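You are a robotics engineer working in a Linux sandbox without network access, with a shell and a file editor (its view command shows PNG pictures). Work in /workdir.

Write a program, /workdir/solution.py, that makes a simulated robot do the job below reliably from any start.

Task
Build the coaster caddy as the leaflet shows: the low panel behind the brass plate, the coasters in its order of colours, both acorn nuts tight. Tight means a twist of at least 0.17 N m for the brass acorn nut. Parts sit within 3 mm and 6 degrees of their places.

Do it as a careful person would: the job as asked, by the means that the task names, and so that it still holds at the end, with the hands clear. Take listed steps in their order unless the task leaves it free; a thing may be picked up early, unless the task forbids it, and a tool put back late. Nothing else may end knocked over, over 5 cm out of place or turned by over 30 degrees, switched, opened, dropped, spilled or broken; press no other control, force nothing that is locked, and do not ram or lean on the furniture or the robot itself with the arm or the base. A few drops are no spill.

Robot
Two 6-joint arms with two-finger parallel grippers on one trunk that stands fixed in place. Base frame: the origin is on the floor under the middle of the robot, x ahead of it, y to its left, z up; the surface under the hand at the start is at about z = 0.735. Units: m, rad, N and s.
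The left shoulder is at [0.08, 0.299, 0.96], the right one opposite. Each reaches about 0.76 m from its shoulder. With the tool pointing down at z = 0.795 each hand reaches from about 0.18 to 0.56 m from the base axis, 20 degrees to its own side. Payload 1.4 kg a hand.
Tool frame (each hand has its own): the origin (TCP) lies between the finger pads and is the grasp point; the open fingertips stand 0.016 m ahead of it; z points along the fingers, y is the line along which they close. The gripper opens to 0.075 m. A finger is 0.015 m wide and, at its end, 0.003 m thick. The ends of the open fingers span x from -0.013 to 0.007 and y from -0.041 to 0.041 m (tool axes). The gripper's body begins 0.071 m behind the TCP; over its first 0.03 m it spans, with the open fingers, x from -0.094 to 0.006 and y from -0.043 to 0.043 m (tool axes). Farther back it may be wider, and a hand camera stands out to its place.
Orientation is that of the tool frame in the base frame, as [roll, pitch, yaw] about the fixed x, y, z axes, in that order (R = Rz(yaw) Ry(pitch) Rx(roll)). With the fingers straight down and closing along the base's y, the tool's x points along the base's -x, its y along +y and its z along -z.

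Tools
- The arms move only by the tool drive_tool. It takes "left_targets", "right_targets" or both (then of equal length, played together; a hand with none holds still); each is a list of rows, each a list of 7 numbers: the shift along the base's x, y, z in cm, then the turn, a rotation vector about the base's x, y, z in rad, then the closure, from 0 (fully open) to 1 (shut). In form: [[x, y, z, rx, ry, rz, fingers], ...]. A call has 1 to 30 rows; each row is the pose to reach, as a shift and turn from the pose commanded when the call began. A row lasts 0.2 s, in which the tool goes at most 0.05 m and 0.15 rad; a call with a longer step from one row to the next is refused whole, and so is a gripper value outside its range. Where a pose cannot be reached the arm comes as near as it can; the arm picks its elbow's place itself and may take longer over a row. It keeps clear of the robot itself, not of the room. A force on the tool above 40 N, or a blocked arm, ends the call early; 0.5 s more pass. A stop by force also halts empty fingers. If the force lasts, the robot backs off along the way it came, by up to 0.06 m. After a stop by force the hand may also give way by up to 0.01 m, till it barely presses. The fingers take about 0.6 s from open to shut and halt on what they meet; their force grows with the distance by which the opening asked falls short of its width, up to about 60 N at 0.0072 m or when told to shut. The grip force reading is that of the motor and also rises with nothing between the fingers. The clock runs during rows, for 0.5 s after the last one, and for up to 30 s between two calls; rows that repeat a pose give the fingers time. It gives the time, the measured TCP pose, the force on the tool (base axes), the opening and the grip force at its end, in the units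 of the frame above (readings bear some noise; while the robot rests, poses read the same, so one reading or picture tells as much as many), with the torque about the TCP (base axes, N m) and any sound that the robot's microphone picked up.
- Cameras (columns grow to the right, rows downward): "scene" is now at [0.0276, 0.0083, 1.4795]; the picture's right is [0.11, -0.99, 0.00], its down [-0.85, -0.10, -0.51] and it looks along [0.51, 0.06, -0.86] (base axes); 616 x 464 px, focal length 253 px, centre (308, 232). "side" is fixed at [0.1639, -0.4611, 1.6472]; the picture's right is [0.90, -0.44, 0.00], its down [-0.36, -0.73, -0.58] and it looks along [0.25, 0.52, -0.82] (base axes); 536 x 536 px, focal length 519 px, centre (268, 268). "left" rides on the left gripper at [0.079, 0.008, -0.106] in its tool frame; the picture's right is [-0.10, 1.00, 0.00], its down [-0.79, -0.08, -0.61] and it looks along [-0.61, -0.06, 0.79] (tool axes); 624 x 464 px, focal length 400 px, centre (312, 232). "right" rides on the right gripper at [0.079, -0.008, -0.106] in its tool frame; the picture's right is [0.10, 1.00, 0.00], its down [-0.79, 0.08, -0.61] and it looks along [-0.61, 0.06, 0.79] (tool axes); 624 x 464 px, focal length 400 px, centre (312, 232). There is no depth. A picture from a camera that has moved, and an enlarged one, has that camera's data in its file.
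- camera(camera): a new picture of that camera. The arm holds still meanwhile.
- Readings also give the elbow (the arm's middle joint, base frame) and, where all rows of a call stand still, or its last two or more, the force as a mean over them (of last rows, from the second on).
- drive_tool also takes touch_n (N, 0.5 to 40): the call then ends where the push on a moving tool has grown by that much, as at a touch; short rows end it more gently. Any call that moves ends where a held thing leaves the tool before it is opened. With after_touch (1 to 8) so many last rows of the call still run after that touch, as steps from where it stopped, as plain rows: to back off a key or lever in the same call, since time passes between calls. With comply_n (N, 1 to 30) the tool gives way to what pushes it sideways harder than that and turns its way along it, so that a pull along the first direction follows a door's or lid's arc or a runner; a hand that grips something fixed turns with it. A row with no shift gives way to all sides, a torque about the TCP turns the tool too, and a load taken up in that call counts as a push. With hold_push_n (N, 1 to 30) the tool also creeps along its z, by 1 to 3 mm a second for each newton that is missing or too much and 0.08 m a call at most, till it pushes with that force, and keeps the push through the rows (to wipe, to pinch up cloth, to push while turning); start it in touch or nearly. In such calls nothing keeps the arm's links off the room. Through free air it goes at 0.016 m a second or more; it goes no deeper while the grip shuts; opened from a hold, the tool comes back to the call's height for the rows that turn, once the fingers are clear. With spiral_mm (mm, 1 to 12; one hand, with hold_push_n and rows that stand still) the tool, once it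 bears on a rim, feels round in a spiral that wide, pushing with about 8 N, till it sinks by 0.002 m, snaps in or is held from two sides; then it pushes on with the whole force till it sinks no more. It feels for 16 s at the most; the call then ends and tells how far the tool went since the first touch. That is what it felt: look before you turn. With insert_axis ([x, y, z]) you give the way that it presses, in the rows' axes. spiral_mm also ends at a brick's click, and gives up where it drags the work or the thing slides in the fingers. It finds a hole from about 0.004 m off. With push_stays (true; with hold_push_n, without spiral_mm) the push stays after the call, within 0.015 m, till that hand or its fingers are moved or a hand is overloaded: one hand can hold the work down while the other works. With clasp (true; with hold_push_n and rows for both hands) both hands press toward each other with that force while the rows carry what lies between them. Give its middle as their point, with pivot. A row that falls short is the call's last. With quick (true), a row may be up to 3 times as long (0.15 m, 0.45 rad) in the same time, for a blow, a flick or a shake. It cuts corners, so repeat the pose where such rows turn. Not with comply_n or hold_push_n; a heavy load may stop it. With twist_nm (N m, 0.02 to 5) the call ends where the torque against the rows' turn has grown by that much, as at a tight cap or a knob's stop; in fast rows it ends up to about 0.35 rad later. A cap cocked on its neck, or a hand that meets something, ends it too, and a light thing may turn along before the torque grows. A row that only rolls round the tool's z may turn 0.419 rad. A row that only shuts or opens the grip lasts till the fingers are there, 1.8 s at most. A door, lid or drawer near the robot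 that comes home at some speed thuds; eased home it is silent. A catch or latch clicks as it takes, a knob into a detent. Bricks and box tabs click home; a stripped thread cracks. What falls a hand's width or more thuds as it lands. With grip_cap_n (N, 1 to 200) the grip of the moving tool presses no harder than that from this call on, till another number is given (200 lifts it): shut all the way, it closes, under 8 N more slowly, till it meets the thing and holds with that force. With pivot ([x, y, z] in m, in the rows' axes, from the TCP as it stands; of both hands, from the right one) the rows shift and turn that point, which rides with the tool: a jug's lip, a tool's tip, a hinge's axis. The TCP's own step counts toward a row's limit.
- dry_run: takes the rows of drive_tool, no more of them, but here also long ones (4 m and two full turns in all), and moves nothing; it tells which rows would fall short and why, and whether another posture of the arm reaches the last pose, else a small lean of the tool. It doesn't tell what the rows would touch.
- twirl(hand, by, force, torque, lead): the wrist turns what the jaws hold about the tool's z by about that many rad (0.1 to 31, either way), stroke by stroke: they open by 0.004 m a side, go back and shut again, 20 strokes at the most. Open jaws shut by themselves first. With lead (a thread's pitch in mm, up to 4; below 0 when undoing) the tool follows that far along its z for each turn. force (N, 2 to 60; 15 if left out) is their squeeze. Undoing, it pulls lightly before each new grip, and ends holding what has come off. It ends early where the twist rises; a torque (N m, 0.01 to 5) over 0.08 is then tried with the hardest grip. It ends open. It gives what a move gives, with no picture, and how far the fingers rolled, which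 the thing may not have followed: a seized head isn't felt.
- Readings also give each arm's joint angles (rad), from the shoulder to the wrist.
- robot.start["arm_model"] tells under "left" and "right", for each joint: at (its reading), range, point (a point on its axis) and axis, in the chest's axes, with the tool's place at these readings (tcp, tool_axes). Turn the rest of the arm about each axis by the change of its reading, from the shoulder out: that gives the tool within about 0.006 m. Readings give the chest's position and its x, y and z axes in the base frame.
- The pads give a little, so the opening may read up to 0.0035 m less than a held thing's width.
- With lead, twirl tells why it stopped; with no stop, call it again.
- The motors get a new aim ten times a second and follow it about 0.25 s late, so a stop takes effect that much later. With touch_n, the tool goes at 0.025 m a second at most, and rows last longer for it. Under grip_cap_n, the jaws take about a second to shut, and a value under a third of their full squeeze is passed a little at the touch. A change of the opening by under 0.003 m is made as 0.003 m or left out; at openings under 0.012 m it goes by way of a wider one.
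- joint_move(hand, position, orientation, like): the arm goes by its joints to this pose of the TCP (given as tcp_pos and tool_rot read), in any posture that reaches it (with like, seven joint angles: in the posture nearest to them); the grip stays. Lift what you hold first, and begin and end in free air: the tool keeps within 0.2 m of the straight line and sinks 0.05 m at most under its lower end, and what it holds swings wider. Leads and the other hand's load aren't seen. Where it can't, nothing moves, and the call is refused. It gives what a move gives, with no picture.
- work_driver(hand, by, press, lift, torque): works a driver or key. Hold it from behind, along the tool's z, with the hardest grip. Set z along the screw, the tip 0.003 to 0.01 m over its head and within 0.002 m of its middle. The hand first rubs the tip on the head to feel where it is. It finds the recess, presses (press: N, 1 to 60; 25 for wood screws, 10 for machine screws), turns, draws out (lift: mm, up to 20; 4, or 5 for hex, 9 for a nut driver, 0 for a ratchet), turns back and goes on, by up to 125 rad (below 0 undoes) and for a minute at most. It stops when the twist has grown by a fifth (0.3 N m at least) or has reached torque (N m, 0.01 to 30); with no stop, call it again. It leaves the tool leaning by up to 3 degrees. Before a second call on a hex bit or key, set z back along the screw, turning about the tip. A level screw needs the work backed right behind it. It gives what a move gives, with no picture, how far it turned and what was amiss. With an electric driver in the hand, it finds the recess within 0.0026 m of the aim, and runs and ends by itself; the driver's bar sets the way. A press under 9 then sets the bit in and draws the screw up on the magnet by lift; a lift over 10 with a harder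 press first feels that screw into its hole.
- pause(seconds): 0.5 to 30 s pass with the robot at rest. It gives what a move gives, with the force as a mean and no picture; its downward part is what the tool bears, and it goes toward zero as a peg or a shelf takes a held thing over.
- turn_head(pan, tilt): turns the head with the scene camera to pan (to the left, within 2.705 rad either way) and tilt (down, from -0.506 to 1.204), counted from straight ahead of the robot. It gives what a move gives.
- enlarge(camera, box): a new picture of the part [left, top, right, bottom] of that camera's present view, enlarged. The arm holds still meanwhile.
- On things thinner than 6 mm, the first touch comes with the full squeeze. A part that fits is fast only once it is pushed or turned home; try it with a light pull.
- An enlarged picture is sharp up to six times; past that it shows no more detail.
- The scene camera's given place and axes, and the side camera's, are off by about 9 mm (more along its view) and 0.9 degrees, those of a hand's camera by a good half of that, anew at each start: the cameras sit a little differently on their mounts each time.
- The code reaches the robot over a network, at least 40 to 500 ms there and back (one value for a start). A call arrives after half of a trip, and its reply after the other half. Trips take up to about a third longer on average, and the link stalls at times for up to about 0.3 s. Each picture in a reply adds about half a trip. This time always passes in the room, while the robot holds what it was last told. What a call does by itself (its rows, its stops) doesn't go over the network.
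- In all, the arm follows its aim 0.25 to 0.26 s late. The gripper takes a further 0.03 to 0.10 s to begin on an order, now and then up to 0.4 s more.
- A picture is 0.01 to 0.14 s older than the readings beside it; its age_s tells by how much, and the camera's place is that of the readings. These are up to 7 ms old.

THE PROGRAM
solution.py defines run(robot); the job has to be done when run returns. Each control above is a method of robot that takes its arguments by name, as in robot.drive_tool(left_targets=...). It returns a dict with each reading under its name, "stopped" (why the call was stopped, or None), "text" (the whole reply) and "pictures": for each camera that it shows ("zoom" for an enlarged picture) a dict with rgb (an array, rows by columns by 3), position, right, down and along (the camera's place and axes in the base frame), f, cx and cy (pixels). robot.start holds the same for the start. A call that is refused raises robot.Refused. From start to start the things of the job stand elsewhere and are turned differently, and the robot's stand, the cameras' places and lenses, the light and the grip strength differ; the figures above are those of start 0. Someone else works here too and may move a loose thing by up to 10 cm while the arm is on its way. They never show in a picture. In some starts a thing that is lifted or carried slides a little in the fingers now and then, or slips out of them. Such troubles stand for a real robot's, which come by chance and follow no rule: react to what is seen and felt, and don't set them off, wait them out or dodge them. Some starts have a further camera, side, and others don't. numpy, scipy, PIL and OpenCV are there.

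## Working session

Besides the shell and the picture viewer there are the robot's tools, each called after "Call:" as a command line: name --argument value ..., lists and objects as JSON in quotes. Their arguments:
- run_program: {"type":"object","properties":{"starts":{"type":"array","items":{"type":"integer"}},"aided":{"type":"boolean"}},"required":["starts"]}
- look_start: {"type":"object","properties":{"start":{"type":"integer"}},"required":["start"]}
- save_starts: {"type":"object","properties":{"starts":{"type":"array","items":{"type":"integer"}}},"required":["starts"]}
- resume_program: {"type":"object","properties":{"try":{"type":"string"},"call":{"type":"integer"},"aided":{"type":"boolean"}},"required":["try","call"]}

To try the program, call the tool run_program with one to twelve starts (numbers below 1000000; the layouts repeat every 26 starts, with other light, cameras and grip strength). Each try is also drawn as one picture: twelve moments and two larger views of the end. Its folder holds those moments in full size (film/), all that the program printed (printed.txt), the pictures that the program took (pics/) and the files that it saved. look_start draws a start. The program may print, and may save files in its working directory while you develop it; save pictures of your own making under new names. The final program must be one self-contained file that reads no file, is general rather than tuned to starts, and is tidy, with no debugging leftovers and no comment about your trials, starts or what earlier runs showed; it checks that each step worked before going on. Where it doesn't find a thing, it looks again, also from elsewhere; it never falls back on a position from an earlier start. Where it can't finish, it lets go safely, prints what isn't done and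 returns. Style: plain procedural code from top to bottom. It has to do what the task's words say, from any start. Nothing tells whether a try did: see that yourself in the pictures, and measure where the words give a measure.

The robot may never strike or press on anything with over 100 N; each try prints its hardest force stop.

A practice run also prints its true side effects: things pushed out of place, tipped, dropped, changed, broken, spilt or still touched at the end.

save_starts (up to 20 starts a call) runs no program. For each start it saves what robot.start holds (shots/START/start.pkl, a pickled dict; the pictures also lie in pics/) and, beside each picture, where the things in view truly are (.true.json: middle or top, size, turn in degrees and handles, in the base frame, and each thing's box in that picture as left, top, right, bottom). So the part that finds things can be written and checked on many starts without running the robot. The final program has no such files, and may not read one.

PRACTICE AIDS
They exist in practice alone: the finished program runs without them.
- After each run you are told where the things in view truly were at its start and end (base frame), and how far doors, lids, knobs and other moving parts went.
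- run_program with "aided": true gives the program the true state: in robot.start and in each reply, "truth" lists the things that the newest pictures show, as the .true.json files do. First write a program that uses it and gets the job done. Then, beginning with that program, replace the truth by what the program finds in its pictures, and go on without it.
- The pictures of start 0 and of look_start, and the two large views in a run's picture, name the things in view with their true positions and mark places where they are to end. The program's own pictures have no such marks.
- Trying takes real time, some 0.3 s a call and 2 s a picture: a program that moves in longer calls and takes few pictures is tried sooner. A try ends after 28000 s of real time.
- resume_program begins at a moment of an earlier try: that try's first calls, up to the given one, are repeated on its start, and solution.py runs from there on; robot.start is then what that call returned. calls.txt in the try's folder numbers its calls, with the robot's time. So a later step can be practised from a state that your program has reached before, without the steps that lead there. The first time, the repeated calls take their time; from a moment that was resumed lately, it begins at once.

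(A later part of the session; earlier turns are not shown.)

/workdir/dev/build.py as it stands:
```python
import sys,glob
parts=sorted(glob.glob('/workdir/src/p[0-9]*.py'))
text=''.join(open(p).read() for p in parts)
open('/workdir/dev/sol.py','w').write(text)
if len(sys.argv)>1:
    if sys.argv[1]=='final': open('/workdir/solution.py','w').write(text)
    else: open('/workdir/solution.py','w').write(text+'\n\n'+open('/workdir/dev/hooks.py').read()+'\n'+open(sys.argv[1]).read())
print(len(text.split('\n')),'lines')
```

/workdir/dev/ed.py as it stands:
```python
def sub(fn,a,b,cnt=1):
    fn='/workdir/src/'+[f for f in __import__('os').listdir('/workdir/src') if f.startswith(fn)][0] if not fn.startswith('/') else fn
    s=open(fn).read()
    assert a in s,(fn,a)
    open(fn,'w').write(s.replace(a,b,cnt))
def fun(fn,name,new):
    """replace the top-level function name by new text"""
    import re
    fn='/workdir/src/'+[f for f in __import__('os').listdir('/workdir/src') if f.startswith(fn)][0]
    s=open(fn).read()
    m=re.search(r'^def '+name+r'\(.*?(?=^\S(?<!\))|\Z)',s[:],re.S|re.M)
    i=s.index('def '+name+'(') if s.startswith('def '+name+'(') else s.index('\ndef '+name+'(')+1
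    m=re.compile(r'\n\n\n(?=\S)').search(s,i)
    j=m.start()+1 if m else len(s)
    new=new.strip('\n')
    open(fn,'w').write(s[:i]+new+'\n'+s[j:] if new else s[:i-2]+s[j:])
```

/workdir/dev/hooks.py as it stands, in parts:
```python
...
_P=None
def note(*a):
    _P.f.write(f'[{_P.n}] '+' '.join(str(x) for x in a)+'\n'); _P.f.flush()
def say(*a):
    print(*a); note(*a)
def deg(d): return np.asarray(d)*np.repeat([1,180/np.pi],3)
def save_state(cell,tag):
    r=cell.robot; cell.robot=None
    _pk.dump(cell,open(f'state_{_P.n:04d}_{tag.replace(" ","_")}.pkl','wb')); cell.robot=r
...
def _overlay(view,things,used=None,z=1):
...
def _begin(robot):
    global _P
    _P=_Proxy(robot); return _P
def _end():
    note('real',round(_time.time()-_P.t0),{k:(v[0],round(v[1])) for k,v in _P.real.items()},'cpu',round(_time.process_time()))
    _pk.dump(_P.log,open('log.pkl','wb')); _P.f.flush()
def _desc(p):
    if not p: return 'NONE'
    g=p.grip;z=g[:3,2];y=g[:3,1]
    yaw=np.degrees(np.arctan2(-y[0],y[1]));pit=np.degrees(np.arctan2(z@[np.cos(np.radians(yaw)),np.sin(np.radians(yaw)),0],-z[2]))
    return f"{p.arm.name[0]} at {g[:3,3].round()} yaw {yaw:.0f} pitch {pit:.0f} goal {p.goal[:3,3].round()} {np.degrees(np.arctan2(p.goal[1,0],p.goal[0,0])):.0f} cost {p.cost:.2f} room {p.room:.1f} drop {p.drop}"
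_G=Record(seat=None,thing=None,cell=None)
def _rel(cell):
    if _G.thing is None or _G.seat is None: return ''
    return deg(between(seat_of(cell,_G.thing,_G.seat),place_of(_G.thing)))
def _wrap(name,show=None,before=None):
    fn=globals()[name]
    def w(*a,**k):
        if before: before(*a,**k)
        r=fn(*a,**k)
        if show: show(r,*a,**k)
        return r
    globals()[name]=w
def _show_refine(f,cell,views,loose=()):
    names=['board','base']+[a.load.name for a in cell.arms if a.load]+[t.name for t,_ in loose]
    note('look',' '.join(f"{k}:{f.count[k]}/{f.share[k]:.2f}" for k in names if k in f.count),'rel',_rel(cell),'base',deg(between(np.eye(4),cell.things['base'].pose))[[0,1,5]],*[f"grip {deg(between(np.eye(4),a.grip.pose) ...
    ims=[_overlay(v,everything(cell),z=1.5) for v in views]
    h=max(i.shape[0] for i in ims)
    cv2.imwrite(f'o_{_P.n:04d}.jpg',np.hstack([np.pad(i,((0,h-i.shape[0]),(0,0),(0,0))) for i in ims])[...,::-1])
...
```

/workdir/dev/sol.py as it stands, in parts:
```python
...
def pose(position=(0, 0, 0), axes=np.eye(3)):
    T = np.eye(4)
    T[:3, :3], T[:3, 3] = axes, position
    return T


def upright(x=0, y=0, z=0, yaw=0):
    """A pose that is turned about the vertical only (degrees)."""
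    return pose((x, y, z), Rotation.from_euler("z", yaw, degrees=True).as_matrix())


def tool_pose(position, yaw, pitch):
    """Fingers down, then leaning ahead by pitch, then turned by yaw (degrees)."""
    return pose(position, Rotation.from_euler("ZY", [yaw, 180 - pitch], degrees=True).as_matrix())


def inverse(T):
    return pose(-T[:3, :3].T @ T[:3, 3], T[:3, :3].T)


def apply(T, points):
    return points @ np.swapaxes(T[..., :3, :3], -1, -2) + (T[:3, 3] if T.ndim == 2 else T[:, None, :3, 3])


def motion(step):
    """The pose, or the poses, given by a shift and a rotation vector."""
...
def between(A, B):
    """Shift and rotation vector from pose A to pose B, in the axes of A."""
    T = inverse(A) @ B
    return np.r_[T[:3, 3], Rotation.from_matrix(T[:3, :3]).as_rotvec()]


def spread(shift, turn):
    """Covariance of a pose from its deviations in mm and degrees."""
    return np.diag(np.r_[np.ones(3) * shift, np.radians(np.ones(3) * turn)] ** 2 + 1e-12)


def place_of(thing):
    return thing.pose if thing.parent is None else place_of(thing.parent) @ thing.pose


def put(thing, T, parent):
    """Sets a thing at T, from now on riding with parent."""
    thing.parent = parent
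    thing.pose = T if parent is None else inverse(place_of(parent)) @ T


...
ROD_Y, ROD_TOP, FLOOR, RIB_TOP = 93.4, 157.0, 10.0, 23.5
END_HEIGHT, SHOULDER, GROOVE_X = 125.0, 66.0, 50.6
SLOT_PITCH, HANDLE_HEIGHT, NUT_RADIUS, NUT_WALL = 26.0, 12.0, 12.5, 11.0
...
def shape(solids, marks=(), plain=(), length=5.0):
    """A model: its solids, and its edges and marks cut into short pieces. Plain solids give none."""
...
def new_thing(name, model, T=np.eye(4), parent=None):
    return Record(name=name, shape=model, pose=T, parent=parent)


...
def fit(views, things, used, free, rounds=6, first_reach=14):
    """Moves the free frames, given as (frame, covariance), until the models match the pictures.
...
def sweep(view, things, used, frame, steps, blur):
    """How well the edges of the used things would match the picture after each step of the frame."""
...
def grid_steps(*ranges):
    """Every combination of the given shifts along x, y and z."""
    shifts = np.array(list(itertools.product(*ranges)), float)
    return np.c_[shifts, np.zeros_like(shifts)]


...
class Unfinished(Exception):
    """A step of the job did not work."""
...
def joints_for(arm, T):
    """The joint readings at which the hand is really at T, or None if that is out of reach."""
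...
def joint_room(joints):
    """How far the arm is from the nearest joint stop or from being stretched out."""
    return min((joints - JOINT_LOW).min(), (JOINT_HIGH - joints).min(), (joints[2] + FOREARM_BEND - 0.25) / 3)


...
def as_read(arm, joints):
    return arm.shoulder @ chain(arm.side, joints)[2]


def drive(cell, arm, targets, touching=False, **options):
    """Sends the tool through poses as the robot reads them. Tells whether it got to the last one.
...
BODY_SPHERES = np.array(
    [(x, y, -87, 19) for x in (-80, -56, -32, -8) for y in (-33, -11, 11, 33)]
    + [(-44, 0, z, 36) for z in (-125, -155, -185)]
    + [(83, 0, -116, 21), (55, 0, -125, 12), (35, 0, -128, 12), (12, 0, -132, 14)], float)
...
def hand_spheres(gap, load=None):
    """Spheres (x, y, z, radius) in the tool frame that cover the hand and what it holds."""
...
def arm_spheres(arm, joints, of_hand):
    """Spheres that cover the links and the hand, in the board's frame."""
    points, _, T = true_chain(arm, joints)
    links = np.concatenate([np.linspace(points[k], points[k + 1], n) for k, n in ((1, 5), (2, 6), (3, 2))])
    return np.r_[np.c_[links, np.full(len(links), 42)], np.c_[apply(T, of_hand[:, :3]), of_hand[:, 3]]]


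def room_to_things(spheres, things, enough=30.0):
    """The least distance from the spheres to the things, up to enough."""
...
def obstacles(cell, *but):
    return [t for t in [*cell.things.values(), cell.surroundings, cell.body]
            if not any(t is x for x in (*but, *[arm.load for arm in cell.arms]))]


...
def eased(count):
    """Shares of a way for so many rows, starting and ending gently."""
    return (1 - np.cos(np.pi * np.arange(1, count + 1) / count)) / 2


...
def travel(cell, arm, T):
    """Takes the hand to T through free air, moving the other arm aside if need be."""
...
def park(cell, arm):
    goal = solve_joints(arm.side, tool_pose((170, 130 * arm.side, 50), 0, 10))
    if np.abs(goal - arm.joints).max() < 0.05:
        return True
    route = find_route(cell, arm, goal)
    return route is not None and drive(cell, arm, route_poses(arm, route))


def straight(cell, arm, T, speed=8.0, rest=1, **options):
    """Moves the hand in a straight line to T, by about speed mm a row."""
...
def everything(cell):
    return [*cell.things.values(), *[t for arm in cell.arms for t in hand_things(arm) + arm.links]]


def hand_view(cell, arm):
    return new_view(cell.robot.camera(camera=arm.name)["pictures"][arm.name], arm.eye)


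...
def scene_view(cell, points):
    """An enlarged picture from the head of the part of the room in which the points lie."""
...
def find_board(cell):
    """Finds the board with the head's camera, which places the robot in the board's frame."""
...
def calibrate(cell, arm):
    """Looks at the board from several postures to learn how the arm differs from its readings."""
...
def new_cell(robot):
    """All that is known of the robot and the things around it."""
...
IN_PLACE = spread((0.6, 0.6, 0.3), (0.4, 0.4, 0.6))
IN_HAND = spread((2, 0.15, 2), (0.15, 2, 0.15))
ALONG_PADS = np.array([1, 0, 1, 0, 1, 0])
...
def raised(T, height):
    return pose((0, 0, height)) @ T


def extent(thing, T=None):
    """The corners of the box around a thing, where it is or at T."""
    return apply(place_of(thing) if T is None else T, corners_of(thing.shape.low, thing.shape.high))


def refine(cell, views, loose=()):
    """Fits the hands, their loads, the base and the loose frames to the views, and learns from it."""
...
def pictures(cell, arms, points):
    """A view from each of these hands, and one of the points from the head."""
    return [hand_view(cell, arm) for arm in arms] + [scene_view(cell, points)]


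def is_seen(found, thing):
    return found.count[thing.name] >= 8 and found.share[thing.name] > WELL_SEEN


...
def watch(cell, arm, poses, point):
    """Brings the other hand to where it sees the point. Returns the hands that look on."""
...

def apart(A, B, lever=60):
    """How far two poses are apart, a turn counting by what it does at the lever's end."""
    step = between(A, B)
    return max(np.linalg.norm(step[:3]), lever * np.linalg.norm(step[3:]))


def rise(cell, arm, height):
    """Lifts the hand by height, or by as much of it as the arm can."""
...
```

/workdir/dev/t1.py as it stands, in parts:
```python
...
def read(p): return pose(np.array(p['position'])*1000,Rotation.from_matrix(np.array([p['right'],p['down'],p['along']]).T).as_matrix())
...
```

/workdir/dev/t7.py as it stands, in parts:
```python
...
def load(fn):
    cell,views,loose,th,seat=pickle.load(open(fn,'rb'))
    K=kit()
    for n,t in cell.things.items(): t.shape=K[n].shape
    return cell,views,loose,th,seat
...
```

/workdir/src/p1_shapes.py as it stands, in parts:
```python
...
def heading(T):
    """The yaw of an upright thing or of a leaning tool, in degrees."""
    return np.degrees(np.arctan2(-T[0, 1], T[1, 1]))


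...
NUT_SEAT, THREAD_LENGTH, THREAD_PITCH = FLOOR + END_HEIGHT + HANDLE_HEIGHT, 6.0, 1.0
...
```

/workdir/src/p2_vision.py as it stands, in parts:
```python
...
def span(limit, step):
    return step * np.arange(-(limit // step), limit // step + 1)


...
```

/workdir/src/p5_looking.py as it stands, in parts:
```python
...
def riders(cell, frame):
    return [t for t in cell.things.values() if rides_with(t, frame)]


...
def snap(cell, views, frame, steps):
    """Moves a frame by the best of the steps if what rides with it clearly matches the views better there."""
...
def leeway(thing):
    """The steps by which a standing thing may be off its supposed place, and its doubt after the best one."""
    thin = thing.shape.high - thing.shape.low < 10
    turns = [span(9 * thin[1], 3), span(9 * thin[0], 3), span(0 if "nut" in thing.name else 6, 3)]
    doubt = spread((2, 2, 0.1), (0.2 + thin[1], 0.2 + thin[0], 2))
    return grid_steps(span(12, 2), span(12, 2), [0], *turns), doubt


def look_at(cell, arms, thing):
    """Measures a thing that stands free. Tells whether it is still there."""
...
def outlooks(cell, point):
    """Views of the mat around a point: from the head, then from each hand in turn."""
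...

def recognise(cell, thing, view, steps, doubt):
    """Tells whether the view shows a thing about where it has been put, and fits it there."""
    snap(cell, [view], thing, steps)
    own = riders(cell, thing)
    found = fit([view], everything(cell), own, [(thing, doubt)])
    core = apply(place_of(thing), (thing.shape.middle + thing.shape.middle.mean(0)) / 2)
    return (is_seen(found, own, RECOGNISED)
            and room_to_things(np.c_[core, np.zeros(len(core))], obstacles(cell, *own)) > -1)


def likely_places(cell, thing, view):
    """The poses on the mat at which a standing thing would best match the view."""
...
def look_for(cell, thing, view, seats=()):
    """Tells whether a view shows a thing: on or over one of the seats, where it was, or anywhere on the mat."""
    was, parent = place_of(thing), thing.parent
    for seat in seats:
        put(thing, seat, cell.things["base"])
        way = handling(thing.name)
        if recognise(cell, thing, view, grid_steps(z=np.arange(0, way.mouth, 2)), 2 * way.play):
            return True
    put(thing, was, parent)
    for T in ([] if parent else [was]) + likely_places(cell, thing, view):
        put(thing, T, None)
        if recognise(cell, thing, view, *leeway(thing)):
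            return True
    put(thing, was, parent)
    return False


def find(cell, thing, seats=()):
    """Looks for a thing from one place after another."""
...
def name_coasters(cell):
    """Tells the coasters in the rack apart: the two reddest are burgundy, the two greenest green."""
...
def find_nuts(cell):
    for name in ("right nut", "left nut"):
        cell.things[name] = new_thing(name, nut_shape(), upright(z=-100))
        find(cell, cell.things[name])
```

```bash
cd /workdir/dev; python3 - <<'E'
from ed import *
fun('p5','recognise','''
def recognise(cell, thing, view, steps, doubt):
    """Tells whether the view shows a thing about where it has been put, and fits it there."""
    snap(cell, [view], thing, steps)
    own = riders(cell, thing)
    return is_seen(fit([view], everything(cell), own, [(thing, doubt)]), own, RECOGNISED)


def room_around(cell, thing, points):
    return room_to_things(np.c_[points, np.zeros(len(points))], obstacles(cell, *riders(cell, thing)))
''')
sub('p5','''    put(thing, was, parent)
    for T in ([] if parent else [was]) + likely_places(cell, thing, view):
        put(thing, T, None)
        if recognise(cell, thing, view, *leeway(thing)):
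            return True
''','''    put(thing, was, parent)
    core = (thing.shape.middle + thing.shape.middle.mean(0)) / 2
    for T in ([] if parent else [was]) + likely_places(cell, thing, view):
        put(thing, T, None)
        if recognise(cell, thing, view, *leeway(thing)) and room_around(cell, thing, apply(thing.pose, core)) > -1:
            return True
''')
E
cat > ../src/p6_planning.py <<'E'


# ---------------------------------------------------------------- how parts are held

def slab_grips(across, spots, pitches):
    """Ways to hold a part by its faces: (hand in the part's frame, cost) for spots (along, up, cost)."""
    return [(tool_pose((along * (across == "y"), along * (across == "x"), up), yaw + 90 * (across == "x"), pitch),
             cost + (pitch / 50) ** 2 * 0.3)
            for along, up, cost in spots for yaw in (0, 180) for pitch in pitches]


def nut_grip(yaw, pitch):
    """The hand in a nut's frame when the fingertips hold its knurled wall."""
    return tool_pose((0, 0, 8.5), yaw, pitch) @ pose((0, 0, -11.5))


def way_of(width, grips, mouth, entry, play, drops=(0,), turns=(0, 180), bite=4, twist=0, squeeze=200):
    """How a kind of part is handled.

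    width: between the fingers; mouth: how high over its seat it meets the opening that takes it;
    entry: from where it comes to that; play: how far it may lie off its seat; drops: how high over
    its seat it may be let go; turns: which ways round it may sit; bite: how deep it is surely in;
    twist: by how much it is turned before it is let go; squeeze: the grip's force while it slides in.
    """
    return Record(width=width, grips=grips, mouth=mouth, entry=entry, play=play, drops=drops, turns=turns,
                  bite=bite, twist=twist, squeeze=squeeze)


def handling(name):
    if name.endswith("end"):
        spots = [(0, 105, 0), (-12, 96, 0.3), (12, 96, 0.3), (-24, 80, 1), (24, 80, 1)]
        return way_of(16, slab_grips("y", spots, range(0, 56, 5)), ROD_TOP - FLOOR, (0, 0, 15),
                      spread((0.6, 0.6, 2), (0.2, 0.2, 1)), turns=[0], squeeze=10)
    if name.endswith("panel"):
        tall = name.startswith("tall")
        spots = [(y, 58 if tall else 33, (y / 40) ** 2) for y in range(-45, 46, 15)]
        return way_of(6, slab_grips("x", spots, range(-55, 56, 5)), SHOULDER, (-28, 0, 95) if tall else (-10, 0, 25),
                      spread((0.3, 0.7, 2), (0.5, 0.2, 0.2)), drops=range(0, 25, 6))
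    if name.endswith("coaster"):
        spots = [(x, 81, (x / 35) ** 2) for x in range(-30, 31, 10)]
        return way_of(6, slab_grips("y", spots, range(0, 56, 5)), RIB_TOP - FLOOR, (0, 0, 92),
                      spread((1, 0.4, 2), (2, 0.5, 0.4)))
    if name.endswith("nut"):
        grips = [(nut_grip(yaw, pitch), pitch / 100) for yaw in range(0, 360, 20) for pitch in (25, 35, 45)]
        return way_of(24.5, grips, ROD_TOP - NUT_SEAT - THREAD_LENGTH, (0, 0, 25), spread((0.3, 0.3, 1), 0.1),
                      turns=range(0, 360, 20), bite=3, twist=-60)
    spots = [(y, up, (y / 35) ** 2 + (up - 14) / 8) for y in range(-45, 46, 15) for up in (14, 18)]
    return way_of(26, slab_grips("x", spots, range(-55, 56, 5)), ROD_TOP - FLOOR - END_HEIGHT, (0, 0, 15),
                  spread((1, 1, 2), (0.7, 0.7, 0.5)))


def opening_for(way):
    return way.width + 9


def hover_height(thing, grip):
    """How far over its grip the hand is clear of a thing."""
    return thing.shape.high[2] - grip[2, 3] + 30


def grip_room(arm, joints, of_hand, things):
    """The room around a hand that grips. The fingertips may come close to the mat."""
    spheres = arm_spheres(arm, joints, of_hand)
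    if (spheres[:, 2] - spheres[:, 3]).min() < 1.5:
        return 0
    spheres[:, 2] = np.maximum(spheres[:, 2], 9)
    return room_to_things(spheres, things, 8)


def plan_move(cell, thing, start, goals, way, failed, bound=np.inf):
    """The best way for one hand to take a thing from start to one of the goals, or None."""
    things, plans, best = obstacles(cell, thing), [], None
    of_hand = hand_spheres(opening_for(way))
    for arm, (grip, cost) in itertools.product(cell.arms, way.grips):
        taking = joints_for(arm, start @ grip)
        over = None if taking is None else joints_for(arm, raised(start @ grip, hover_height(thing, grip) + 10))
        cost += sum(plan.arm is arm and apart(plan.grip, grip) < 8 for plan in failed)
        for goal in goals if over is not None else ():
            mouth = raised(goal, way.mouth + 5)
            stops = (joints_for(arm, T @ grip) for T in (pose(way.entry) @ mouth, mouth, mouth @ upright(yaw=way.twist)))
            stops = list(itertools.takewhile(lambda joints: joints is not None, stops))
            if len(stops) == 3:
                reach = min(joint_room(j) for j in (taking, over, *stops))
                plans.append(Record(arm=arm, grip=grip, goal=goal, way=way, taking=taking,
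                                    cost=cost + 0.08 / reach + 0.1 * np.abs(over - stops[0]).max()))
    for plan in sorted(plans, key=lambda p: p.cost):
        if plan.cost > bound:
            break
        arm, base_cost = plan.arm, plan.cost
        room = min(grip_room(arm, plan.taking, of_hand, things),
                   room_to_things(arm_spheres(arm, plan.taking, BODY_SPHERES), [new_thing("", thing.shape, start)], 8))
        for drop in way.drops if room > 2 else ():
            giving = joints_for(arm, raised(plan.goal @ plan.grip, drop))
            least = 0 if giving is None else min(room, grip_room(arm, giving, of_hand, things))
            if least > 2 and base_cost + 8 / least - 1 + drop / 12 < bound:
                plan.cost, plan.room, plan.drop = base_cost + 8 / least - 1 + drop / 12, least, drop
                best, bound = plan, plan.cost
    return best


def free_spots(cell, thing):
    """Poses on the mat in front of the base at which a thing would stand clear of all else."""
    spots = [upright(-108, y, 0, yaw) for y in (20, -10, 50) for yaw in (0, 90, -90)]
    return [spot for spot in spots if room_around(cell, thing, apply(raised(spot, 15), thing.shape.middle)) > 12]


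def plan_part(cell, thing, seat, failed):
    """The next move of a part: to its seat, or else to a free spot from which that can be reached."""
    way, start = handling(thing.name), place_of(thing)
    goals = [seat @ upright(yaw=turn) for turn in way.turns]
    direct = plan_move(cell, thing, start, goals, way, failed)
    best, bound = direct, 12 if direct is None else direct.cost - 4
    resting = way_of(way.width, way.grips, 0, (0, 0, 40), way.play)
    for spot in free_spots(cell, thing) if bound > 0 else ():
        second = plan_move(cell, thing, spot, goals, way, [], bound)
        first = second and plan_move(cell, thing, start, [spot], resting, failed, bound - second.cost)
        if first:
            best, bound = first, first.cost + second.cost
    return best


def assembly():
    """The parts in the leaflet's order, each with its seat on the base: for a nut, the start of its thread."""
    seats = {"right end": upright(0, -ROD_Y, FLOOR), "left end": upright(0, ROD_Y, FLOOR, 180),
             "tall panel": upright(GROOVE_X, 0, FLOOR), "low panel": upright(-GROOVE_X, 0, FLOOR)}
    for k, colour in enumerate(("black", "green", "burgundy")):
        for which, side in (("first", -1), ("second", 1)):
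            seats[f"{which} {colour} coaster"] = upright(0, side * (k + 0.5) * SLOT_PITCH, FLOOR)
    seats["handle"] = upright(0, 0, FLOOR + END_HEIGHT)
    for name, y in (("right nut", -ROD_Y), ("left nut", ROD_Y)):
        seats[name] = upright(0, y, NUT_SEAT + THREAD_LENGTH)
    return seats
E
cat > ../src/p7_handling.py <<'E'


# ---------------------------------------------------------------- taking and placing

TAPS = [(0, 0), (0, 0), (0, 0.6), (0, -0.6), (0.7, 0), (-0.7, 0), (0.7, 0.9), (-0.7, -0.9), (0.7, -0.9), (-0.7, 0.9)]


def set_opening(cell, arm, opening, **options):
    """Opens or shuts the fingers, with the arm eased where it stands."""
    arm.opening = opening
    drive(cell, arm, [arm.read] * 3, **options)


def hand_for(arm, T):
    """The hand's pose at which its load is at T."""
    return T @ inverse(arm.grip.pose @ arm.load.pose)


def rise(cell, arm, height):
    """Lifts the hand by height, or by as much of it as the arm can."""
    for share in np.linspace(1, 0.1, 10):
        T = raised(arm.hand.pose, share * height)
        joints = joints_for(arm, T)
        if joints is not None and joint_room(joints) > min(0.04, joint_room(arm.joints)):
            return straight(cell, arm, T, speed=12, rest=0)
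    return False


def swing(cell, arm, axis, grip, angle, sink=0, **options):
    """Turns the hand about an upright axis, starting from the pose grip in that axis' frame."""
    path = (joints_for(arm, axis @ upright(z=-sink * min(1, 10 * share), yaw=angle * share) @ grip)
            for share in eased(2 + int(abs(angle) / 5)))
    path = itertools.takewhile(lambda joints: joints is not None, path)
    return drive(cell, arm, [as_read(arm, joints) for joints in path], **options)


def holds(arm, way):
    return way.width - 3.5 < arm.gap < way.width + 1.5


def approach(cell, arm, thing, grip, way):
    """Brings the open fingers around a thing, checking from above that it is there."""
    height, arm.opening = hover_height(thing, grip), opening_for(way)
    if not travel(cell, arm, raised(place_of(thing) @ grip, height)) or not look_at(cell, [arm], thing):
        return False
    T = place_of(thing) @ grip
    for level in (height - 10, 0):
        straight(cell, arm, raised(T, level))
    if 1.2 < apart(arm.hand.pose, T) < 5:
        straight(cell, arm, T)
    if apart(arm.hand.pose, T) < 3.5:
        return True
    rise(cell, arm, height)
    return False


def take(cell, thing, plan):
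    """Grips a thing and lifts it. Tells whether the hand has it."""
    arm = plan.arm
    if not approach(cell, arm, thing, plan.grip, plan.way):
        return False
    arm.grip.pose = motion(between(arm.hand.pose, place_of(thing) @ plan.grip) * ALONG_PADS)
    set_opening(cell, arm, 0, grip_cap_n=200)
    if not holds(arm, plan.way):
        set_opening(cell, arm, opening_for(plan.way))
        rise(cell, arm, hover_height(thing, plan.grip))
        return False
    thing.parent, thing.pose, arm.load = arm.grip, inverse(plan.grip), thing
    rise(cell, arm, 120)
    return True


def let_go(cell, arm, way, parent):
    """Opens the fingers and draws the hand up from what it held."""
    thing, height = arm.load, hover_height(arm.load, inverse(arm.grip.pose @ arm.load.pose))
    put(thing, place_of(thing), parent)
    arm.load = None
    set_opening(cell, arm, opening_for(way) - 2)
    rise(cell, arm, height + 15)


def seat_of(cell, thing, seat):
    """Where a part has to go now: panels follow the grooves of the ends, all else the base."""
    T = place_of(cell.things["base"]) @ seat
    if not thing.name.endswith("panel"):
        return T
    right, left = [apply(inverse(T) @ place_of(cell.things[name]), np.array([s * seat[0, 3], 3.4, SHOULDER]))
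                   for name, s in (("right end", 1), ("left end", -1))]
    return T @ upright((left + right)[0] / 2, 0, 0, -np.degrees(np.arctan((left - right)[0] / (left - right)[1])))


def off_seat(cell, thing, seat):
    """How far a part is from its seat, whichever way round it may sit."""
    return min(apart(seat_of(cell, thing, seat) @ upright(yaw=turn), place_of(thing), 25)
               for turn in handling(thing.name).turns)


def look_at_load(cell, arms, goal, hold=IN_HAND):
    """Measures how the first arm's load stands to its goal, finding it again if it has slid."""
    thing = arms[0].load
    views = pictures(cell, arms, np.r_[extent(thing)[::2], extent(thing, goal)])
    slid = snap(cell, views, arms[0].grip, grid_steps(span(15, 1.5), [0], span(15, 1.5), pitch=span(20, 2)))
    ends = [(cell.things[name], IN_PLACE) for name in ("right end", "left end") if thing.name.endswith("panel")]
    return refine(cell, views, ends, IN_HAND if slid else hold)


def enter(cell, arms, seat, way):
    """Lines the load up over its opening and taps it down until it goes in."""
    arm, thing = arms[0], arms[0].load
    for attempt, tap in enumerate(TAPS):
        for level in (7, 2.5, -5.5, -9):
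            goal = raised(seat_of(cell, thing, seat), way.mouth) @ upright(*tap)
            straight(cell, arm, hand_for(arm, raised(goal, level)), speed=8 if level > 5 else 3, touching=level < 0)
            depth = -between(goal, place_of(thing))[2]
            if depth > way.bite:
                return True
            if level == 7 and attempt == 0 or level < 0 and depth < 2:
                look_at_load(cell, arms, goal)
            if level < 0 and -between(goal, place_of(thing))[2] < 2:
                break
    return False


def slide_in(cell, arms, seat, plan):
    """Slides the load down its guide, backing off and looking where it binds. Tells whether it got there."""
    arm, thing, binds = arms[0], arms[0].load, 0
    end = plan.drop + 1.5
    stations = [h for h in (115, 80, 45, 18) if end + 8 < h < plan.way.mouth - 12] + [end] * 3
    while stations and binds < 4:
        goal = raised(seat_of(cell, thing, seat), stations[0])
        straight(cell, arm, hand_for(arm, goal), speed=6, grip_cap_n=plan.way.squeeze)
        miss = between(goal, place_of(thing))
        if miss[2] > 4:
            straight(cell, arm, hand_for(arm, raised(goal, miss[2] + 5)))
            look_at_load(cell, arms, goal)
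            binds += 1
        elif stations.pop(0) == 18:
            look_at_load(cell, arms, goal, HELD_STILL)
        elif len(stations) < 3 and np.hypot(*miss[:2]) < 0.9 and miss[2] < 1.5:
            return True
    return not stations


def start_thread(cell, arms, seat, plan):
    """Turns a nut that has gone over its rod into the thread. Tells whether it sits there."""
    arm, nut = arms[0], arms[0].load
    look_at_load(cell, arms, seat_of(cell, nut, seat))
    axis = seat_of(cell, nut, seat)
    if apart(axis, place_of(nut), 25) > 2:
        return False
    swing(cell, arm, axis, inverse(axis) @ arm.hand.pose, plan.way.twist, 1.5, touching=True, twist_nm=0.2)
    return True


def insert(cell, thing, plan, seat):
    """Carries the load to its seat and lets it go there. Tells whether it went in."""
    arm, way, base = plan.arm, plan.way, cell.things["base"]
    mouth = raised(seat_of(cell, thing, seat), way.mouth)
    if not travel(cell, arm, hand_for(arm, pose(way.entry) @ raised(mouth, 5))):
        return False
    poses = [hand_for(arm, raised(mouth, height) @ upright(yaw=way.twist * share))
             for height, share in ((5, 0), (-way.mouth / 2, 0.5), (plan.drop - way.mouth, 1))]
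    arms = watch(cell, arm, poses, mouth[:3, 3])
    found = look_at_load(cell, arms, mouth)
    if not is_seen(found, riders(cell, base)):
        look_for(cell, base, scene_view(cell, extent(base) * (2, 2, 1)))
        return False
    if not is_seen(found, [thing]):
        return False
    if not (enter(cell, arms, seat, way) and (start_thread if way.twist else slide_in)(cell, arms, seat, plan)):
        rise(cell, arm, between(place_of(thing), raised(mouth, way.entry[2] + 5))[2])
        return False
    step = between(seat_of(cell, thing, seat), place_of(thing))
    let_go(cell, arm, way, base)
    put(thing, seat_of(cell, thing, seat) @ motion(step * (1, 1, 0, 0, 0, not way.twist)), base)
    if not is_seen(refine(cell, pictures(cell, arms, extent(thing)), [(thing, way.play)]), [thing]):
        find(cell, thing, [seat_of(cell, thing, seat)])
    return True


def set_down(cell, arm, spots):
    """Stands the load on the first of the spots that the hand can get to. Tells whether there was one."""
    thing = arm.load
    way, things = handling(thing.name), obstacles(cell)
    for spot in spots:
        joints = joints_for(arm, hand_for(arm, spot))
        if (joints is not None and grip_room(arm, joints, hand_spheres(opening_for(way)), things) > 2
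                and travel(cell, arm, hand_for(arm, raised(spot, 45)))):
            straight(cell, arm, hand_for(arm, raised(spot, 10)))
            look_at_load(cell, [arm], spot)
            straight(cell, arm, hand_for(arm, raised(spot, 3)))
            straight(cell, arm, hand_for(arm, raised(spot, -2)), speed=3, touching=True)
            let_go(cell, arm, way, None)
            return True
    return False


def put_aside(cell, arm):
    """Stands the load anywhere on the mat where there is room."""
    spots = [upright(x, y, 0, yaw) for x, y in itertools.product((-108, 115), (20, -40, 80))
             for yaw in heading(place_of(arm.load)) // 90 * 90 + np.array([0, 90, -90, 180])]
    return set_down(cell, arm, clear_spots(cell, arm.load, spots))


def move_part(cell, thing, seat, plan):
    """Carries out a plan. Tells whether the part is afterwards known to stand somewhere."""
    arm, turned = plan.arm, inverse(place_of(cell.things["base"])) @ plan.goal
    if not take(cell, thing, plan):
        return False
    if plan.way.mouth:
        done = insert(cell, thing, plan, turned) or insert(cell, thing, plan, turned)
    else:
        done = set_down(cell, arm, [plan.goal])
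    if not (done or put_aside(cell, arm)):
        raise Unfinished(f"the {thing.name} could neither be fitted nor put down")
    return True


def fit_part(cell, thing, seat):
    """Brings a part to its seat, finding it again and trying anew after each mishap."""
    failed = []
    for attempt in range(8):
        plan, origin = plan_part(cell, thing, place_of(cell.things["base"]) @ seat, failed), place_of(thing)
        if plan is None:
            raise Unfinished(f"no hand can take the {thing.name} to its place")
        try:
            known, seats = move_part(cell, thing, seat, plan), [origin] if thing.parent else []
        except Slipped:
            known, seats, plan.arm.load = False, [seat_of(cell, thing, seat)], None
            put(thing, origin, None)
            rise(cell, plan.arm, 60)
        if not known:
            find(cell, thing, seats)
        if off_seat(cell, thing, seat) < (2.4 if attempt < 2 else 3):
            return
        failed.append(plan)
    raise Unfinished(f"the {thing.name} did not go into its place")
E
cat > ../src/p8_job.py <<'E'


# ---------------------------------------------------------------- tightening the nuts

SNUG_TWIST, TIGHT_TWIST = 0.15, 0.32  # N m as read; the second leaves room for the joints' friction over 0.17
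LONGEST_STROKE, WRENCH_STROKE = 135, 70


def plan_strokes(cell, nut):
    """The hand, its pitch and the range of yaw that turn a nut on its rod farthest at a time."""
    axis, things = pose(place_of(nut)[:3, 3]), obstacles(cell, nut, cell.things["handle"])
    of_hand, plans = hand_spheres(opening_for(handling(nut.name))), []
    for arm, pitch in itertools.product(cell.arms, range(20, 46, 5)):
        def is_free(yaw):
            low, high = [joints_for(arm, raised(axis, h) @ nut_grip(yaw, pitch)) for h in (-THREAD_LENGTH, 15)]
            return (low is not None and high is not None and min(joint_room(low), joint_room(high)) > 0.07
                    and room_to_things(arm_spheres(arm, low, of_hand), things, 10) > 9)

        runs = [list(run) for free, run in itertools.groupby(range(-135, 136, 5), is_free) if free]
        plans += [Record(arm=arm, pitch=pitch, middle=np.mean(run), stroke=min(np.ptp(run), LONGEST_STROKE),
                         worth=min(np.ptp(run), LONGEST_STROKE + 20) - pitch) for run in runs]
    return max([plan for plan in plans if plan.stroke >= 45], key=lambda plan: plan.worth, default=None)


def rod_axis(cell, nut, height):
    """An upright frame on a nut's rod, so high over the handle."""
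    return pose(apply(place_of(cell.things["base"]), np.array([0, assembly()[nut.name][1, 3], NUT_SEAT + height])))


def wrench(cell, arm, axis, grip, stroke):
    """Turns a seated nut on in small steps. Tells whether the twist has twice been read as tight."""
    tight = 0
    for angle in np.arange(3, stroke, 3):
        joints = joints_for(arm, axis @ upright(yaw=-angle) @ grip)
        if joints is None or not drive(cell, arm, [as_read(arm, joints)] * 3, touching=True):
            return False
        tight += arm.twist > TIGHT_TWIST
        if tight == 2:
            return True
    return False


def tighten(cell, nut):
    """Screws a nut down stroke by stroke, watching it sink, and pulls it tight."""
    way, plan = handling(nut.name), plan_strokes(cell, nut)
    if plan is None:
        raise Unfinished(f"no hand can turn the {nut.name}")
    arm, height, snug, tight = plan.arm, THREAD_LENGTH, False, False
    put(nut, rod_axis(cell, nut, height), cell.things["base"])
    if not any(approach(cell, arm, nut, nut_grip(plan.middle, plan.pitch), way) for _ in range(3)):
        raise Unfinished(f"the fingers did not get around the {nut.name} on its rod")
    for _ in range(int(2 * 360 * THREAD_LENGTH / THREAD_PITCH / plan.stroke)):
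        stroke, axis = min(plan.stroke, WRENCH_STROKE) if snug else plan.stroke, rod_axis(cell, nut, height)
        yaw = heading(arm.hand.pose)
        swing(cell, arm, axis, nut_grip(yaw, plan.pitch), plan.middle + stroke / 2 - yaw)
        set_opening(cell, arm, 0, grip_cap_n=200)
        yaw, grip, stopped = heading(arm.hand.pose), inverse(axis) @ arm.hand.pose, False
        if holds(arm, way) and snug:
            tight = wrench(cell, arm, axis, grip, stroke)
        elif holds(arm, way):
            stopped = not swing(cell, arm, axis, grip, -stroke, 1, touching=True, twist_nm=SNUG_TWIST)
        height -= (yaw - heading(arm.hand.pose)) / 360 * THREAD_PITCH
        set_opening(cell, arm, opening_for(way))
        put(nut, rod_axis(cell, nut, max(height, 0)), cell.things["base"])
        if not is_seen(refine(cell, [hand_view(cell, arm)], [(nut, way.play)]), [nut]):
            find_nut = True
        height = np.clip(nut.pose[2, 3] - NUT_SEAT, 0, THREAD_LENGTH + 1)
        snug = stopped and height < 1.5
        if tight:
            break
    rise(cell, arm, 50)
    if not tight or height > 1.5:
        raise Unfinished(f"the {nut.name} did not get tight")


# ---------------------------------------------------------------- the job

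def misplaced(cell):
    """Looks the finished caddy over. Returns the parts that are not seen in their places."""
    seats = {name: raised(seat, -THREAD_LENGTH * name.endswith("nut")) for name, seat in assembly().items()}
    doubtful = [cell.things[name] for name in seats]
    for view in outlooks(cell, place_of(cell.things["base"])[:3, 3]):
        found = refine(cell, [view], [(thing, IN_PLACE) for thing in doubtful])
        doubtful = [thing for thing in doubtful
                    if not (is_seen(found, [thing]) and off_seat(cell, thing, seats[thing.name]) < 3)]
        if not doubtful:
            break
    return [thing.name for thing in doubtful]


def withdraw(cell):
    """Puts down what a hand still holds and takes both hands away."""
    for arm in cell.arms:
        try:
            if arm.load is None or put_aside(cell, arm):
                park(cell, arm)
        except (Slipped, cell.robot.Refused):
            arm.load = None


def prepare(cell):
    """Finds the board and the parts, and learns the arms' errors."""
    for arm in cell.arms:
        park(cell, arm)
    find_board(cell)
    name_coasters(cell)
    for arm in cell.arms:
        calibrate(cell, arm)
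        park(cell, arm)
    find_nuts(cell)


def run(robot):
    cell, seats = new_cell(robot), assembly()
    undone = list(seats)
    try:
        prepare(cell)
        for name, seat in seats.items():
            fit_part(cell, cell.things[name], seat)
            if name.endswith("nut"):
                tighten(cell, cell.things[name])
            undone.remove(name)
        undone = misplaced(cell)
    except (Unfinished, robot.Refused) as trouble:
        print(f"Stopped: {trouble}.")
    withdraw(cell)
    print("Not done: " + ", ".join(undone) if undone else "The caddy is built and both nuts are tight.")
E
python3 - <<'E'
from ed import *
sub('p1','''def spread(shift''','''def apart(A, B, lever=60):
    """How far two poses are apart, a turn counting by what it does at the lever's end."""
    step = between(A, B)
    return max(np.linalg.norm(step[:3]), lever * np.linalg.norm(step[3:]))


def spread(shift''')
fun('p6','free_spots','''
def clear_spots(cell, thing, spots):
    """Those of the poses on the mat at which a thing would stand clear of all else."""
    return [spot for spot in spots if room_around(cell, thing, apply(raised(spot, 15), thing.shape.middle)) > 12]
''')
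sub('p6','''    for spot in free_spots(cell, thing) if bound > 0 else ():''','''    spots = [upright(-108, y, 0, yaw) for y in (20, -10, 50) for yaw in (0, 90, -90)]
    for spot in clear_spots(cell, thing, spots) if bound > 0 else ():''')
sub('p8','''        if not is_seen(refine(cell, [hand_view(cell, arm)], [(nut, way.play)]), [nut]):
            find_nut = True
''','''        refine(cell, [hand_view(cell, arm)], [(nut, way.play)])
''')
s=open('hooks.py').read()
a=s.index("def _show_refine")
s=s[:a]+'''def _show_refine(f,cell,views,loose=(),*a):
    names=['board','base']+[a.load.name for a in cell.arms if a.load]+[t.name for t,_ in loose]
    note('look',' '.join(f"{k}:{f.count[k]}/{f.share[k]:.2f}" for k in names if k in f.count),'rel',_rel(cell),'base',deg(between(np.eye(4),cell.things['base'].pose))[[0,1,5]],*[f"grip {deg(between(np.eye(4),a.grip.pose))}" for a in cell.arms if a.load])
    ims=[_overlay(v,everything(cell),z=1.5) for v in views]
    h=max(i.shape[0] for i in ims)
    cv2.imwrite(f'o_{_P.n:04d}.jpg',np.hstack([np.pad(i,((0,h-i.shape[0]),(0,0),(0,0))) for i in ims])[...,::-1])
def _set_seat(cell,thing,plan,seat): _G.thing,_G.seat=thing,seat
def _no_seat(*a,**k): _G.thing=None
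def _nut_seat(cell,nut): _G.thing,_G.seat=nut,raised(assembly()[nut.name],-THREAD_LENGTH)
def _xy(t): return deg(between(np.eye(4),place_of(t)))
_wrap('refine',_show_refine)
_wrap('plan_part',lambda r,cell,thing,*a:note('PLAN',thing.name,_desc(r)))
_wrap('take',lambda r,cell,thing,plan:note('TAKE',thing.name,r),_no_seat)
_wrap('insert',lambda r,cell,thing,*a:note('INSERT',thing.name,r,_rel(cell)),_set_seat)
_wrap('enter',lambda r,*a:note('ENTER',r))
_wrap('slide_in',lambda r,*a:r or note('SLIDE_IN failed'))
_wrap('put_aside',lambda r,*a:note('PUT_ASIDE',r))
_wrap('snap',lambda r,cell,views,frame,steps:r and note('SNAP',frame.name,deg(between(np.eye(4),frame.pose))))
_wrap('look_for',lambda r,cell,thing,*a:note('LOOK_FOR',thing.name,r,_xy(thing),getattr(thing.parent,'name',None)))
_wrap('plan_strokes',lambda r,*a:note('STROKES',r and (r.arm.name,r.pitch,r.middle,r.stroke)))
_wrap('wrench',lambda r,*a:note('WRENCH',r))
_wrap('prepare',lambda r,cell:save_state(cell,'ready'))
_wrap('fit_part',lambda r,cell,thing,seat:(note('FITTED',thing.name,round(off_seat(cell,thing,seat),2)),save_state(cell,thing.name)))
_wrap('tighten',lambda r,cell,nut:(note('TIGHT',nut.name),save_state(cell,'tight '+nut.name)),_nut_seat)
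_wrap('misplaced',lambda r,cell:note('MISPLACED',r),_no_seat)
_wrap('travel',lambda r,cell,arm,T:r or note('travel failed',arm.name,T[:3,3]))
_wrap('straight',lambda r,cell,arm,T,**k:note('   ->',r if not r else '', 'rel' if arm.load and _G.thing else 'err',_rel(cell) if arm.load and _G.thing else deg(between(T,arm.hand.pose))))
_run=run
def run(robot):
    robot=_begin(robot)
    _pk.dump(robot.start,open('start.pkl','wb'))
    try: _run(robot)
    except Exception: say(_tb.format_exc())
    _end()
'''
open('hooks.py','w').write(s)
open('e0.py','w').write('')
E
python3 build.py e0.py; python3 -m pyflakes sol.py 2>&1 | head; (python3 replay.py 010_start0 > /dev/null 2>&1; ls /tmp/looks/010_start0/*.pkl | wc -l) & (python3 replay.py 010_start24 >/dev/null 2>&1; ls /tmp/looks/010_start24/l*.pkl | wc -l); wait
```

```text
1722 lines
python3.13: No module named pyflakes
31
63
```

```bash
cd /workdir/dev; cat > t11.py <<'E'
from sol import *
import pickle,glob,sys,time
np.set_printoptions(precision=1,suppress=True,linewidth=200)
def deg(d): return np.asarray(d)*np.repeat([1,180/np.pi],3)
rng=np.random.default_rng(1)
for fn in sorted(glob.glob(f'/tmp/looks/{sys.argv[1]}/l0*.pkl')):
    cell,views,loose,thing,seat=pickle.load(open(fn,'rb'))
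    arm=next((a for a in cell.arms if a.load),None)
    if arm: frame,steps,name=arm.grip,grid_steps(span(15,1.5),[0],span(15,1.5),pitch=span(20,2)),arm.load.name;kick=np.r_[rng.normal(0,4),0,rng.normal(0,4),0,rng.normal(0,.1),0]
    elif loose[0][0].parent is None: frame=loose[0][0];steps=leeway(frame)[0];name=frame.name;kick=np.r_[rng.normal(0,4,2),0,0,0,rng.normal(0,.03)]
    else: continue
    t=time.time()
    sc=sum(sweep(v,everything(cell),riders(cell,frame),frame,steps,2) for v in views);small=np.linalg.norm(steps*np.repeat([1,50],3),axis=1)<3
    t=time.time()-t
    P=frame.pose;lo=[] if arm else [(frame,leeway(frame)[1])]
    f=refine(cell,views,lo);good=frame.pose;s0=f.share[name]
    cell,views,loose,thing,seat=pickle.load(open(fn,'rb'))
    arm=next((a for a in cell.arms if a.load),None);frame=arm.grip if arm else loose[0][0]
    frame.pose=P@motion(kick);sn=snap(cell,views,frame,steps);f=refine(cell,views,[] if arm else [(frame,leeway(frame)[1])])
    e=deg(between(good,frame.pose))
    print(fn[-8:-4],name[:16].ljust(16),'H' if arm else '-',len(views),f'{sc.max():.2f}/{sc[small].max():.2f}','FALSE' if sc.max()>1.15*sc[small].max()+.05 else '',f'{s0:.2f}','kick',deg(kick)[[0,1,2,4,5]],int(sn),f'{f.share[name]:.2f}','' if apart(good,frame.pose)<1 else e)
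E
python3 t11.py 010_start0 > /tmp/a.txt & python3 t11.py 010_start24 > /tmp/b.txt; wait; cat /tmp/a.txt /tmp/b.txt
```

```text
0036 right end        - 2 0.71/0.71  0.82 kick [1.4 3.3 0.  0.  0.6] 0 0.81 
0045 right end        H 3 1.37/1.37  0.81 kick [-5.2  0.   3.6  2.6  0. ] 1 0.82 
0049 right end        H 3 1.06/1.06  0.81 kick [-2.1  0.   2.3  2.1  0. ] 0 0.81 
0056 right end        H 3 0.96/0.93  0.80 kick [1.2 0.  0.1 3.1 0. ] 0 0.80 
0066 left end         - 2 1.06/1.06  0.89 kick [-2.9 -0.7  0.   0.  -0.8] 0 0.89 
0075 left end         H 2 1.11/1.11  0.81 kick [ 2.4  0.   0.2 -1.7  0. ] 0 0.80 
0083 left end         - 2 0.98/0.98  0.85 kick [-3.1 -1.   0.   0.   0. ] 0 0.85 
0093 left end         H 3 1.51/1.51  0.71 kick [-1.1  0.   5.2  5.8  0. ] 0 0.71 
0097 left end         H 3 1.43/1.43  0.70 kick [-10.8   0.   -7.6  -1.    0. ] 1 0.71 
0104 left end         H 3 1.28/1.28  0.66 kick [-1.7  0.   0.9  1.2  0. ] 0 0.67 
0114 tall panel       - 2 1.12/1.12  0.73 kick [ 8.5 -4.4  0.   0.  -0.6] 1 0.72 
0124 tall panel       H 3 1.69/1.69  0.88 kick [8.2 0.  2.6 3.8 0. ] 1 0.88 
0128 tall panel       H 3 1.46/1.46  0.75 kick [-2.1  0.  -6.6  1.   0. ] 1 0.76 
0134 tall panel       H 3 1.25/1.25  0.55 kick [ 0.4  0.  -4.9 -3.9  0. ] 0 0.41 [-1.1  0.2 -2.  -0.1 -1.8  0. ]
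0144 low panel        - 2 1.05/1.05  0.73 kick [-0.3 -3.8  0.   0.  -0.2] 0 0.73 
0154 low panel        H 3 1.26/1.26  0.56 kick [ 0.4  0.   0.1 -2.9  0. ] 0 0.56 
0158 low panel        H 3 1.17/1.17  0.64 kick [2.4 0.  3.6 1.8 0. ] 0 0.62 
0164 low panel        H 3 1.34/1.34  0.64 kick [-3.3  0.   2.9 -2.9  0. ] 0 0.50 [ 0.9 -0.   1.4 -0.2 -2.8 -0.1]
0174 first black coas - 2 0.39/0.38  0.80 kick [ 3.5 -4.3  0.   0.   1.6] 1 0.33 [0.3 1.2 0.  4.1 0.  1. ]
0183 first black coas H 3 0.42/0.42  0.82 kick [-0.1  0.  -5.  -1.8  0. ] 1 0.83 
0187 first black coas H 3 0.52/0.52  0.72 kick [ 0.2  0.   1.1 -5.6  0. ] 0 0.35 [ 2.  -0.1  2.3 -0.  -5.7 -0.1]
0198 second black coa - 2 0.50/0.50  0.80 kick [-4.4  0.8  0.   0.  -0.8] 0 0.81 
0207 second black coa H 3 0.67/0.67  0.81 kick [ 0.9  0.   3.  -9.4  0. ] 1 0.81 
0211 second black coa H 3 0.30/0.26  0.55 kick [ 1.   0.   4.9 -1.7  0. ] 1 0.31 [-11.6   0.1  -1.1   0.   12.8   0. ]
0222 first green coas - 2 0.62/0.62  0.75 kick [-3.2  3.   0.   0.   0.4] 1 0.75 
0233 first green coas H 3 0.89/0.89  0.86 kick [ 3.6  0.  -1.4 -8.5  0. ] 0 0.83 
0237 first green coas H 3 0.88/0.88  0.64 kick [-0.4  0.  -1.8  4.4  0. ] 0 0.65 
0248 second green coa - 2 0.80/0.80  0.85 kick [ 0.8 -6.5  0.   0.  -2.1] 1 0.86 
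0258 second green coa H 3 1.22/1.16  0.72 kick [ 3.5  0.   2.7 -3.7  0. ] 0 0.72 
0262 second green coa H 3 1.07/1.07  0.56 kick [-0.   0.   1.8  2.7  0. ] 0 0.55 
0273 first burgundy c - 2 0.61/0.58  0.87 kick [ 3.5  1.   0.   0.  -0.2] 0 0.86 
0283 first burgundy c H 3 1.06/1.06  0.90 kick [ -1.    0.    4.2 -12.9   0. ] 1 0.90 
0287 first burgundy c H 3 0.72/0.72  0.39 kick [-0.6  0.   0.1 -8.2  0. ] 0 0.31 [ 2.   0.  -0.9 -0.  -7.6 -0. ]
0298 second burgundy  - 2 0.71/0.71  0.84 kick [ 1.3 -2.6  0.   0.   1.5] 0 0.84 
0308 second burgundy  H 3 1.05/1.05  0.91 kick [-0.5  0.   2.7  7.   0. ] 0 0.90 
0312 second burgundy  H 3 0.84/0.83  0.79 kick [ 1.5  0.  -3.5 -8.7  0. ] 1 0.79 
0324 handle           - 2 1.29/1.29  0.79 kick [ 7.  -0.4  0.   0.  -1.2] 1 0.79 
0334 handle           H 3 1.52/1.52  0.80 kick [ 0.6  0.  -0.8  4.9  0. ] 1 0.80 
0338 handle           H 3 1.50/1.50  0.77 kick [ 0.1  0.   0.1 -4.1  0. ] 1 0.77 
0035 right end        - 2 0.78/0.78  0.84 kick [1.4 3.3 0.  0.  0.6] 0 0.85 
0045 right end        H 3 1.64/1.64  0.77 kick [-5.2  0.   3.6  2.6  0. ] 0 0.78 
0049 right end        H 3 1.52/1.52  0.74 kick [-2.1  0.   2.3  2.1  0. ] 0 0.74 
0056 right end        H 3 1.33/1.25  0.69 kick [1.2 0.  0.1 3.1 0. ] 0 0.68 
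0066 left end         - 2 0.93/0.93  0.87 kick [-2.9 -0.7  0.   0.  -0.8] 0 0.88 
0076 left end         H 2 0.91/0.91  0.79 kick [ 2.4  0.   0.2 -1.7  0. ] 0 0.78 
0085 left end         - 2 0.90/0.90  0.74 kick [-3.1 -1.   0.   0.   0. ] 0 0.74 
0094 left end         H 3 0.86/0.86  0.73 kick [-1.1  0.   5.2  5.8  0. ] 1 0.73 
0098 left end         H 3 1.01/1.01  0.79 kick [-10.8   0.   -7.6  -1.    0. ] 1 0.79 
0103 left end         H 3 1.03/1.03  0.77 kick [-1.7  0.   0.9  1.2  0. ] 0 0.77 
0111 left end         H 3 1.09/1.09  0.84 kick [ 8.5  0.  -4.4 -2.2  0. ] 0 0.84 
0121 tall panel       - 2 1.19/1.13  0.86 kick [8.2 2.6 0.  0.  1.1] 1 0.86 
0130 tall panel       H 2 1.13/1.13  0.91 kick [-2.1  0.  -6.6  1.   0. ] 0 0.89 
0139 tall panel       - 2 0.99/0.99  0.71 kick [ 0.4 -4.9  0.   0.  -1.2] 1 0.59 [ 2.4 -0.  -0.1 -0.  -2.2 -0.1]
0146 tall panel       H 2 0.78/0.78  0.80 kick [-0.3  0.  -3.8 -0.6  0. ] 0 0.31 [-0.9 -0.2 -2.2  0.  -1.8  0.2]
0149 tall panel       H 2 0.88/0.88  0.80 kick [ 0.4  0.   0.1 -2.9  0. ] 0 0.79 
0155 tall panel       H 2 0.83/0.83  0.93 kick [2.4 0.  3.6 1.8 0. ] 1 0.93 [-0.8 -0.   0.8 -0.   0.  -0. ]
0164 low panel        - 2 1.02/1.02  0.77 kick [-3.3  2.9  0.   0.  -0.9] 0 0.42 [-1.5  0.2 -0.2  0.1  0.1 -1.2]
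0172 low panel        H 2 0.90/0.90  0.64 kick [ 3.5  0.  -4.3  5.2  0. ] 1 0.64 
0175 low panel        H 2 0.88/0.88  0.60 kick [-0.1  0.  -5.  -1.8  0. ] 0 0.57 [ 1.7  0.  -2.1  0.  -0.  -0. ]
0180 low panel        H 2 0.53/0.53  0.80 kick [ 0.2  0.   1.1 -5.6  0. ] 0 0.88 [-1.7 -0.   2.1 -0.  -0.2 -0.1]
0189 first black coas - 2 0.25/0.18  0.61 kick [-4.4  0.8  0.   0.  -0.8] 0 0.57 
0197 first black coas H 2 0.67/0.66  0.77 kick [ 0.9  0.   3.  -9.4  0. ] 1 0.59 [-4.2  0.   1.8  0.1  7.   0. ]
0200 first black coas H 2 0.45/0.31 FALSE 0.68 kick [ 1.   0.   4.9 -1.7  0. ] 0 0.65 
0210 second black coa - 2 0.25/0.17 FALSE 0.56 kick [-3.2  3.   0.   0.   0.4] 1 0.30 [-9.3 -0.8 -0.1 -2.8  0.   4.7]
```

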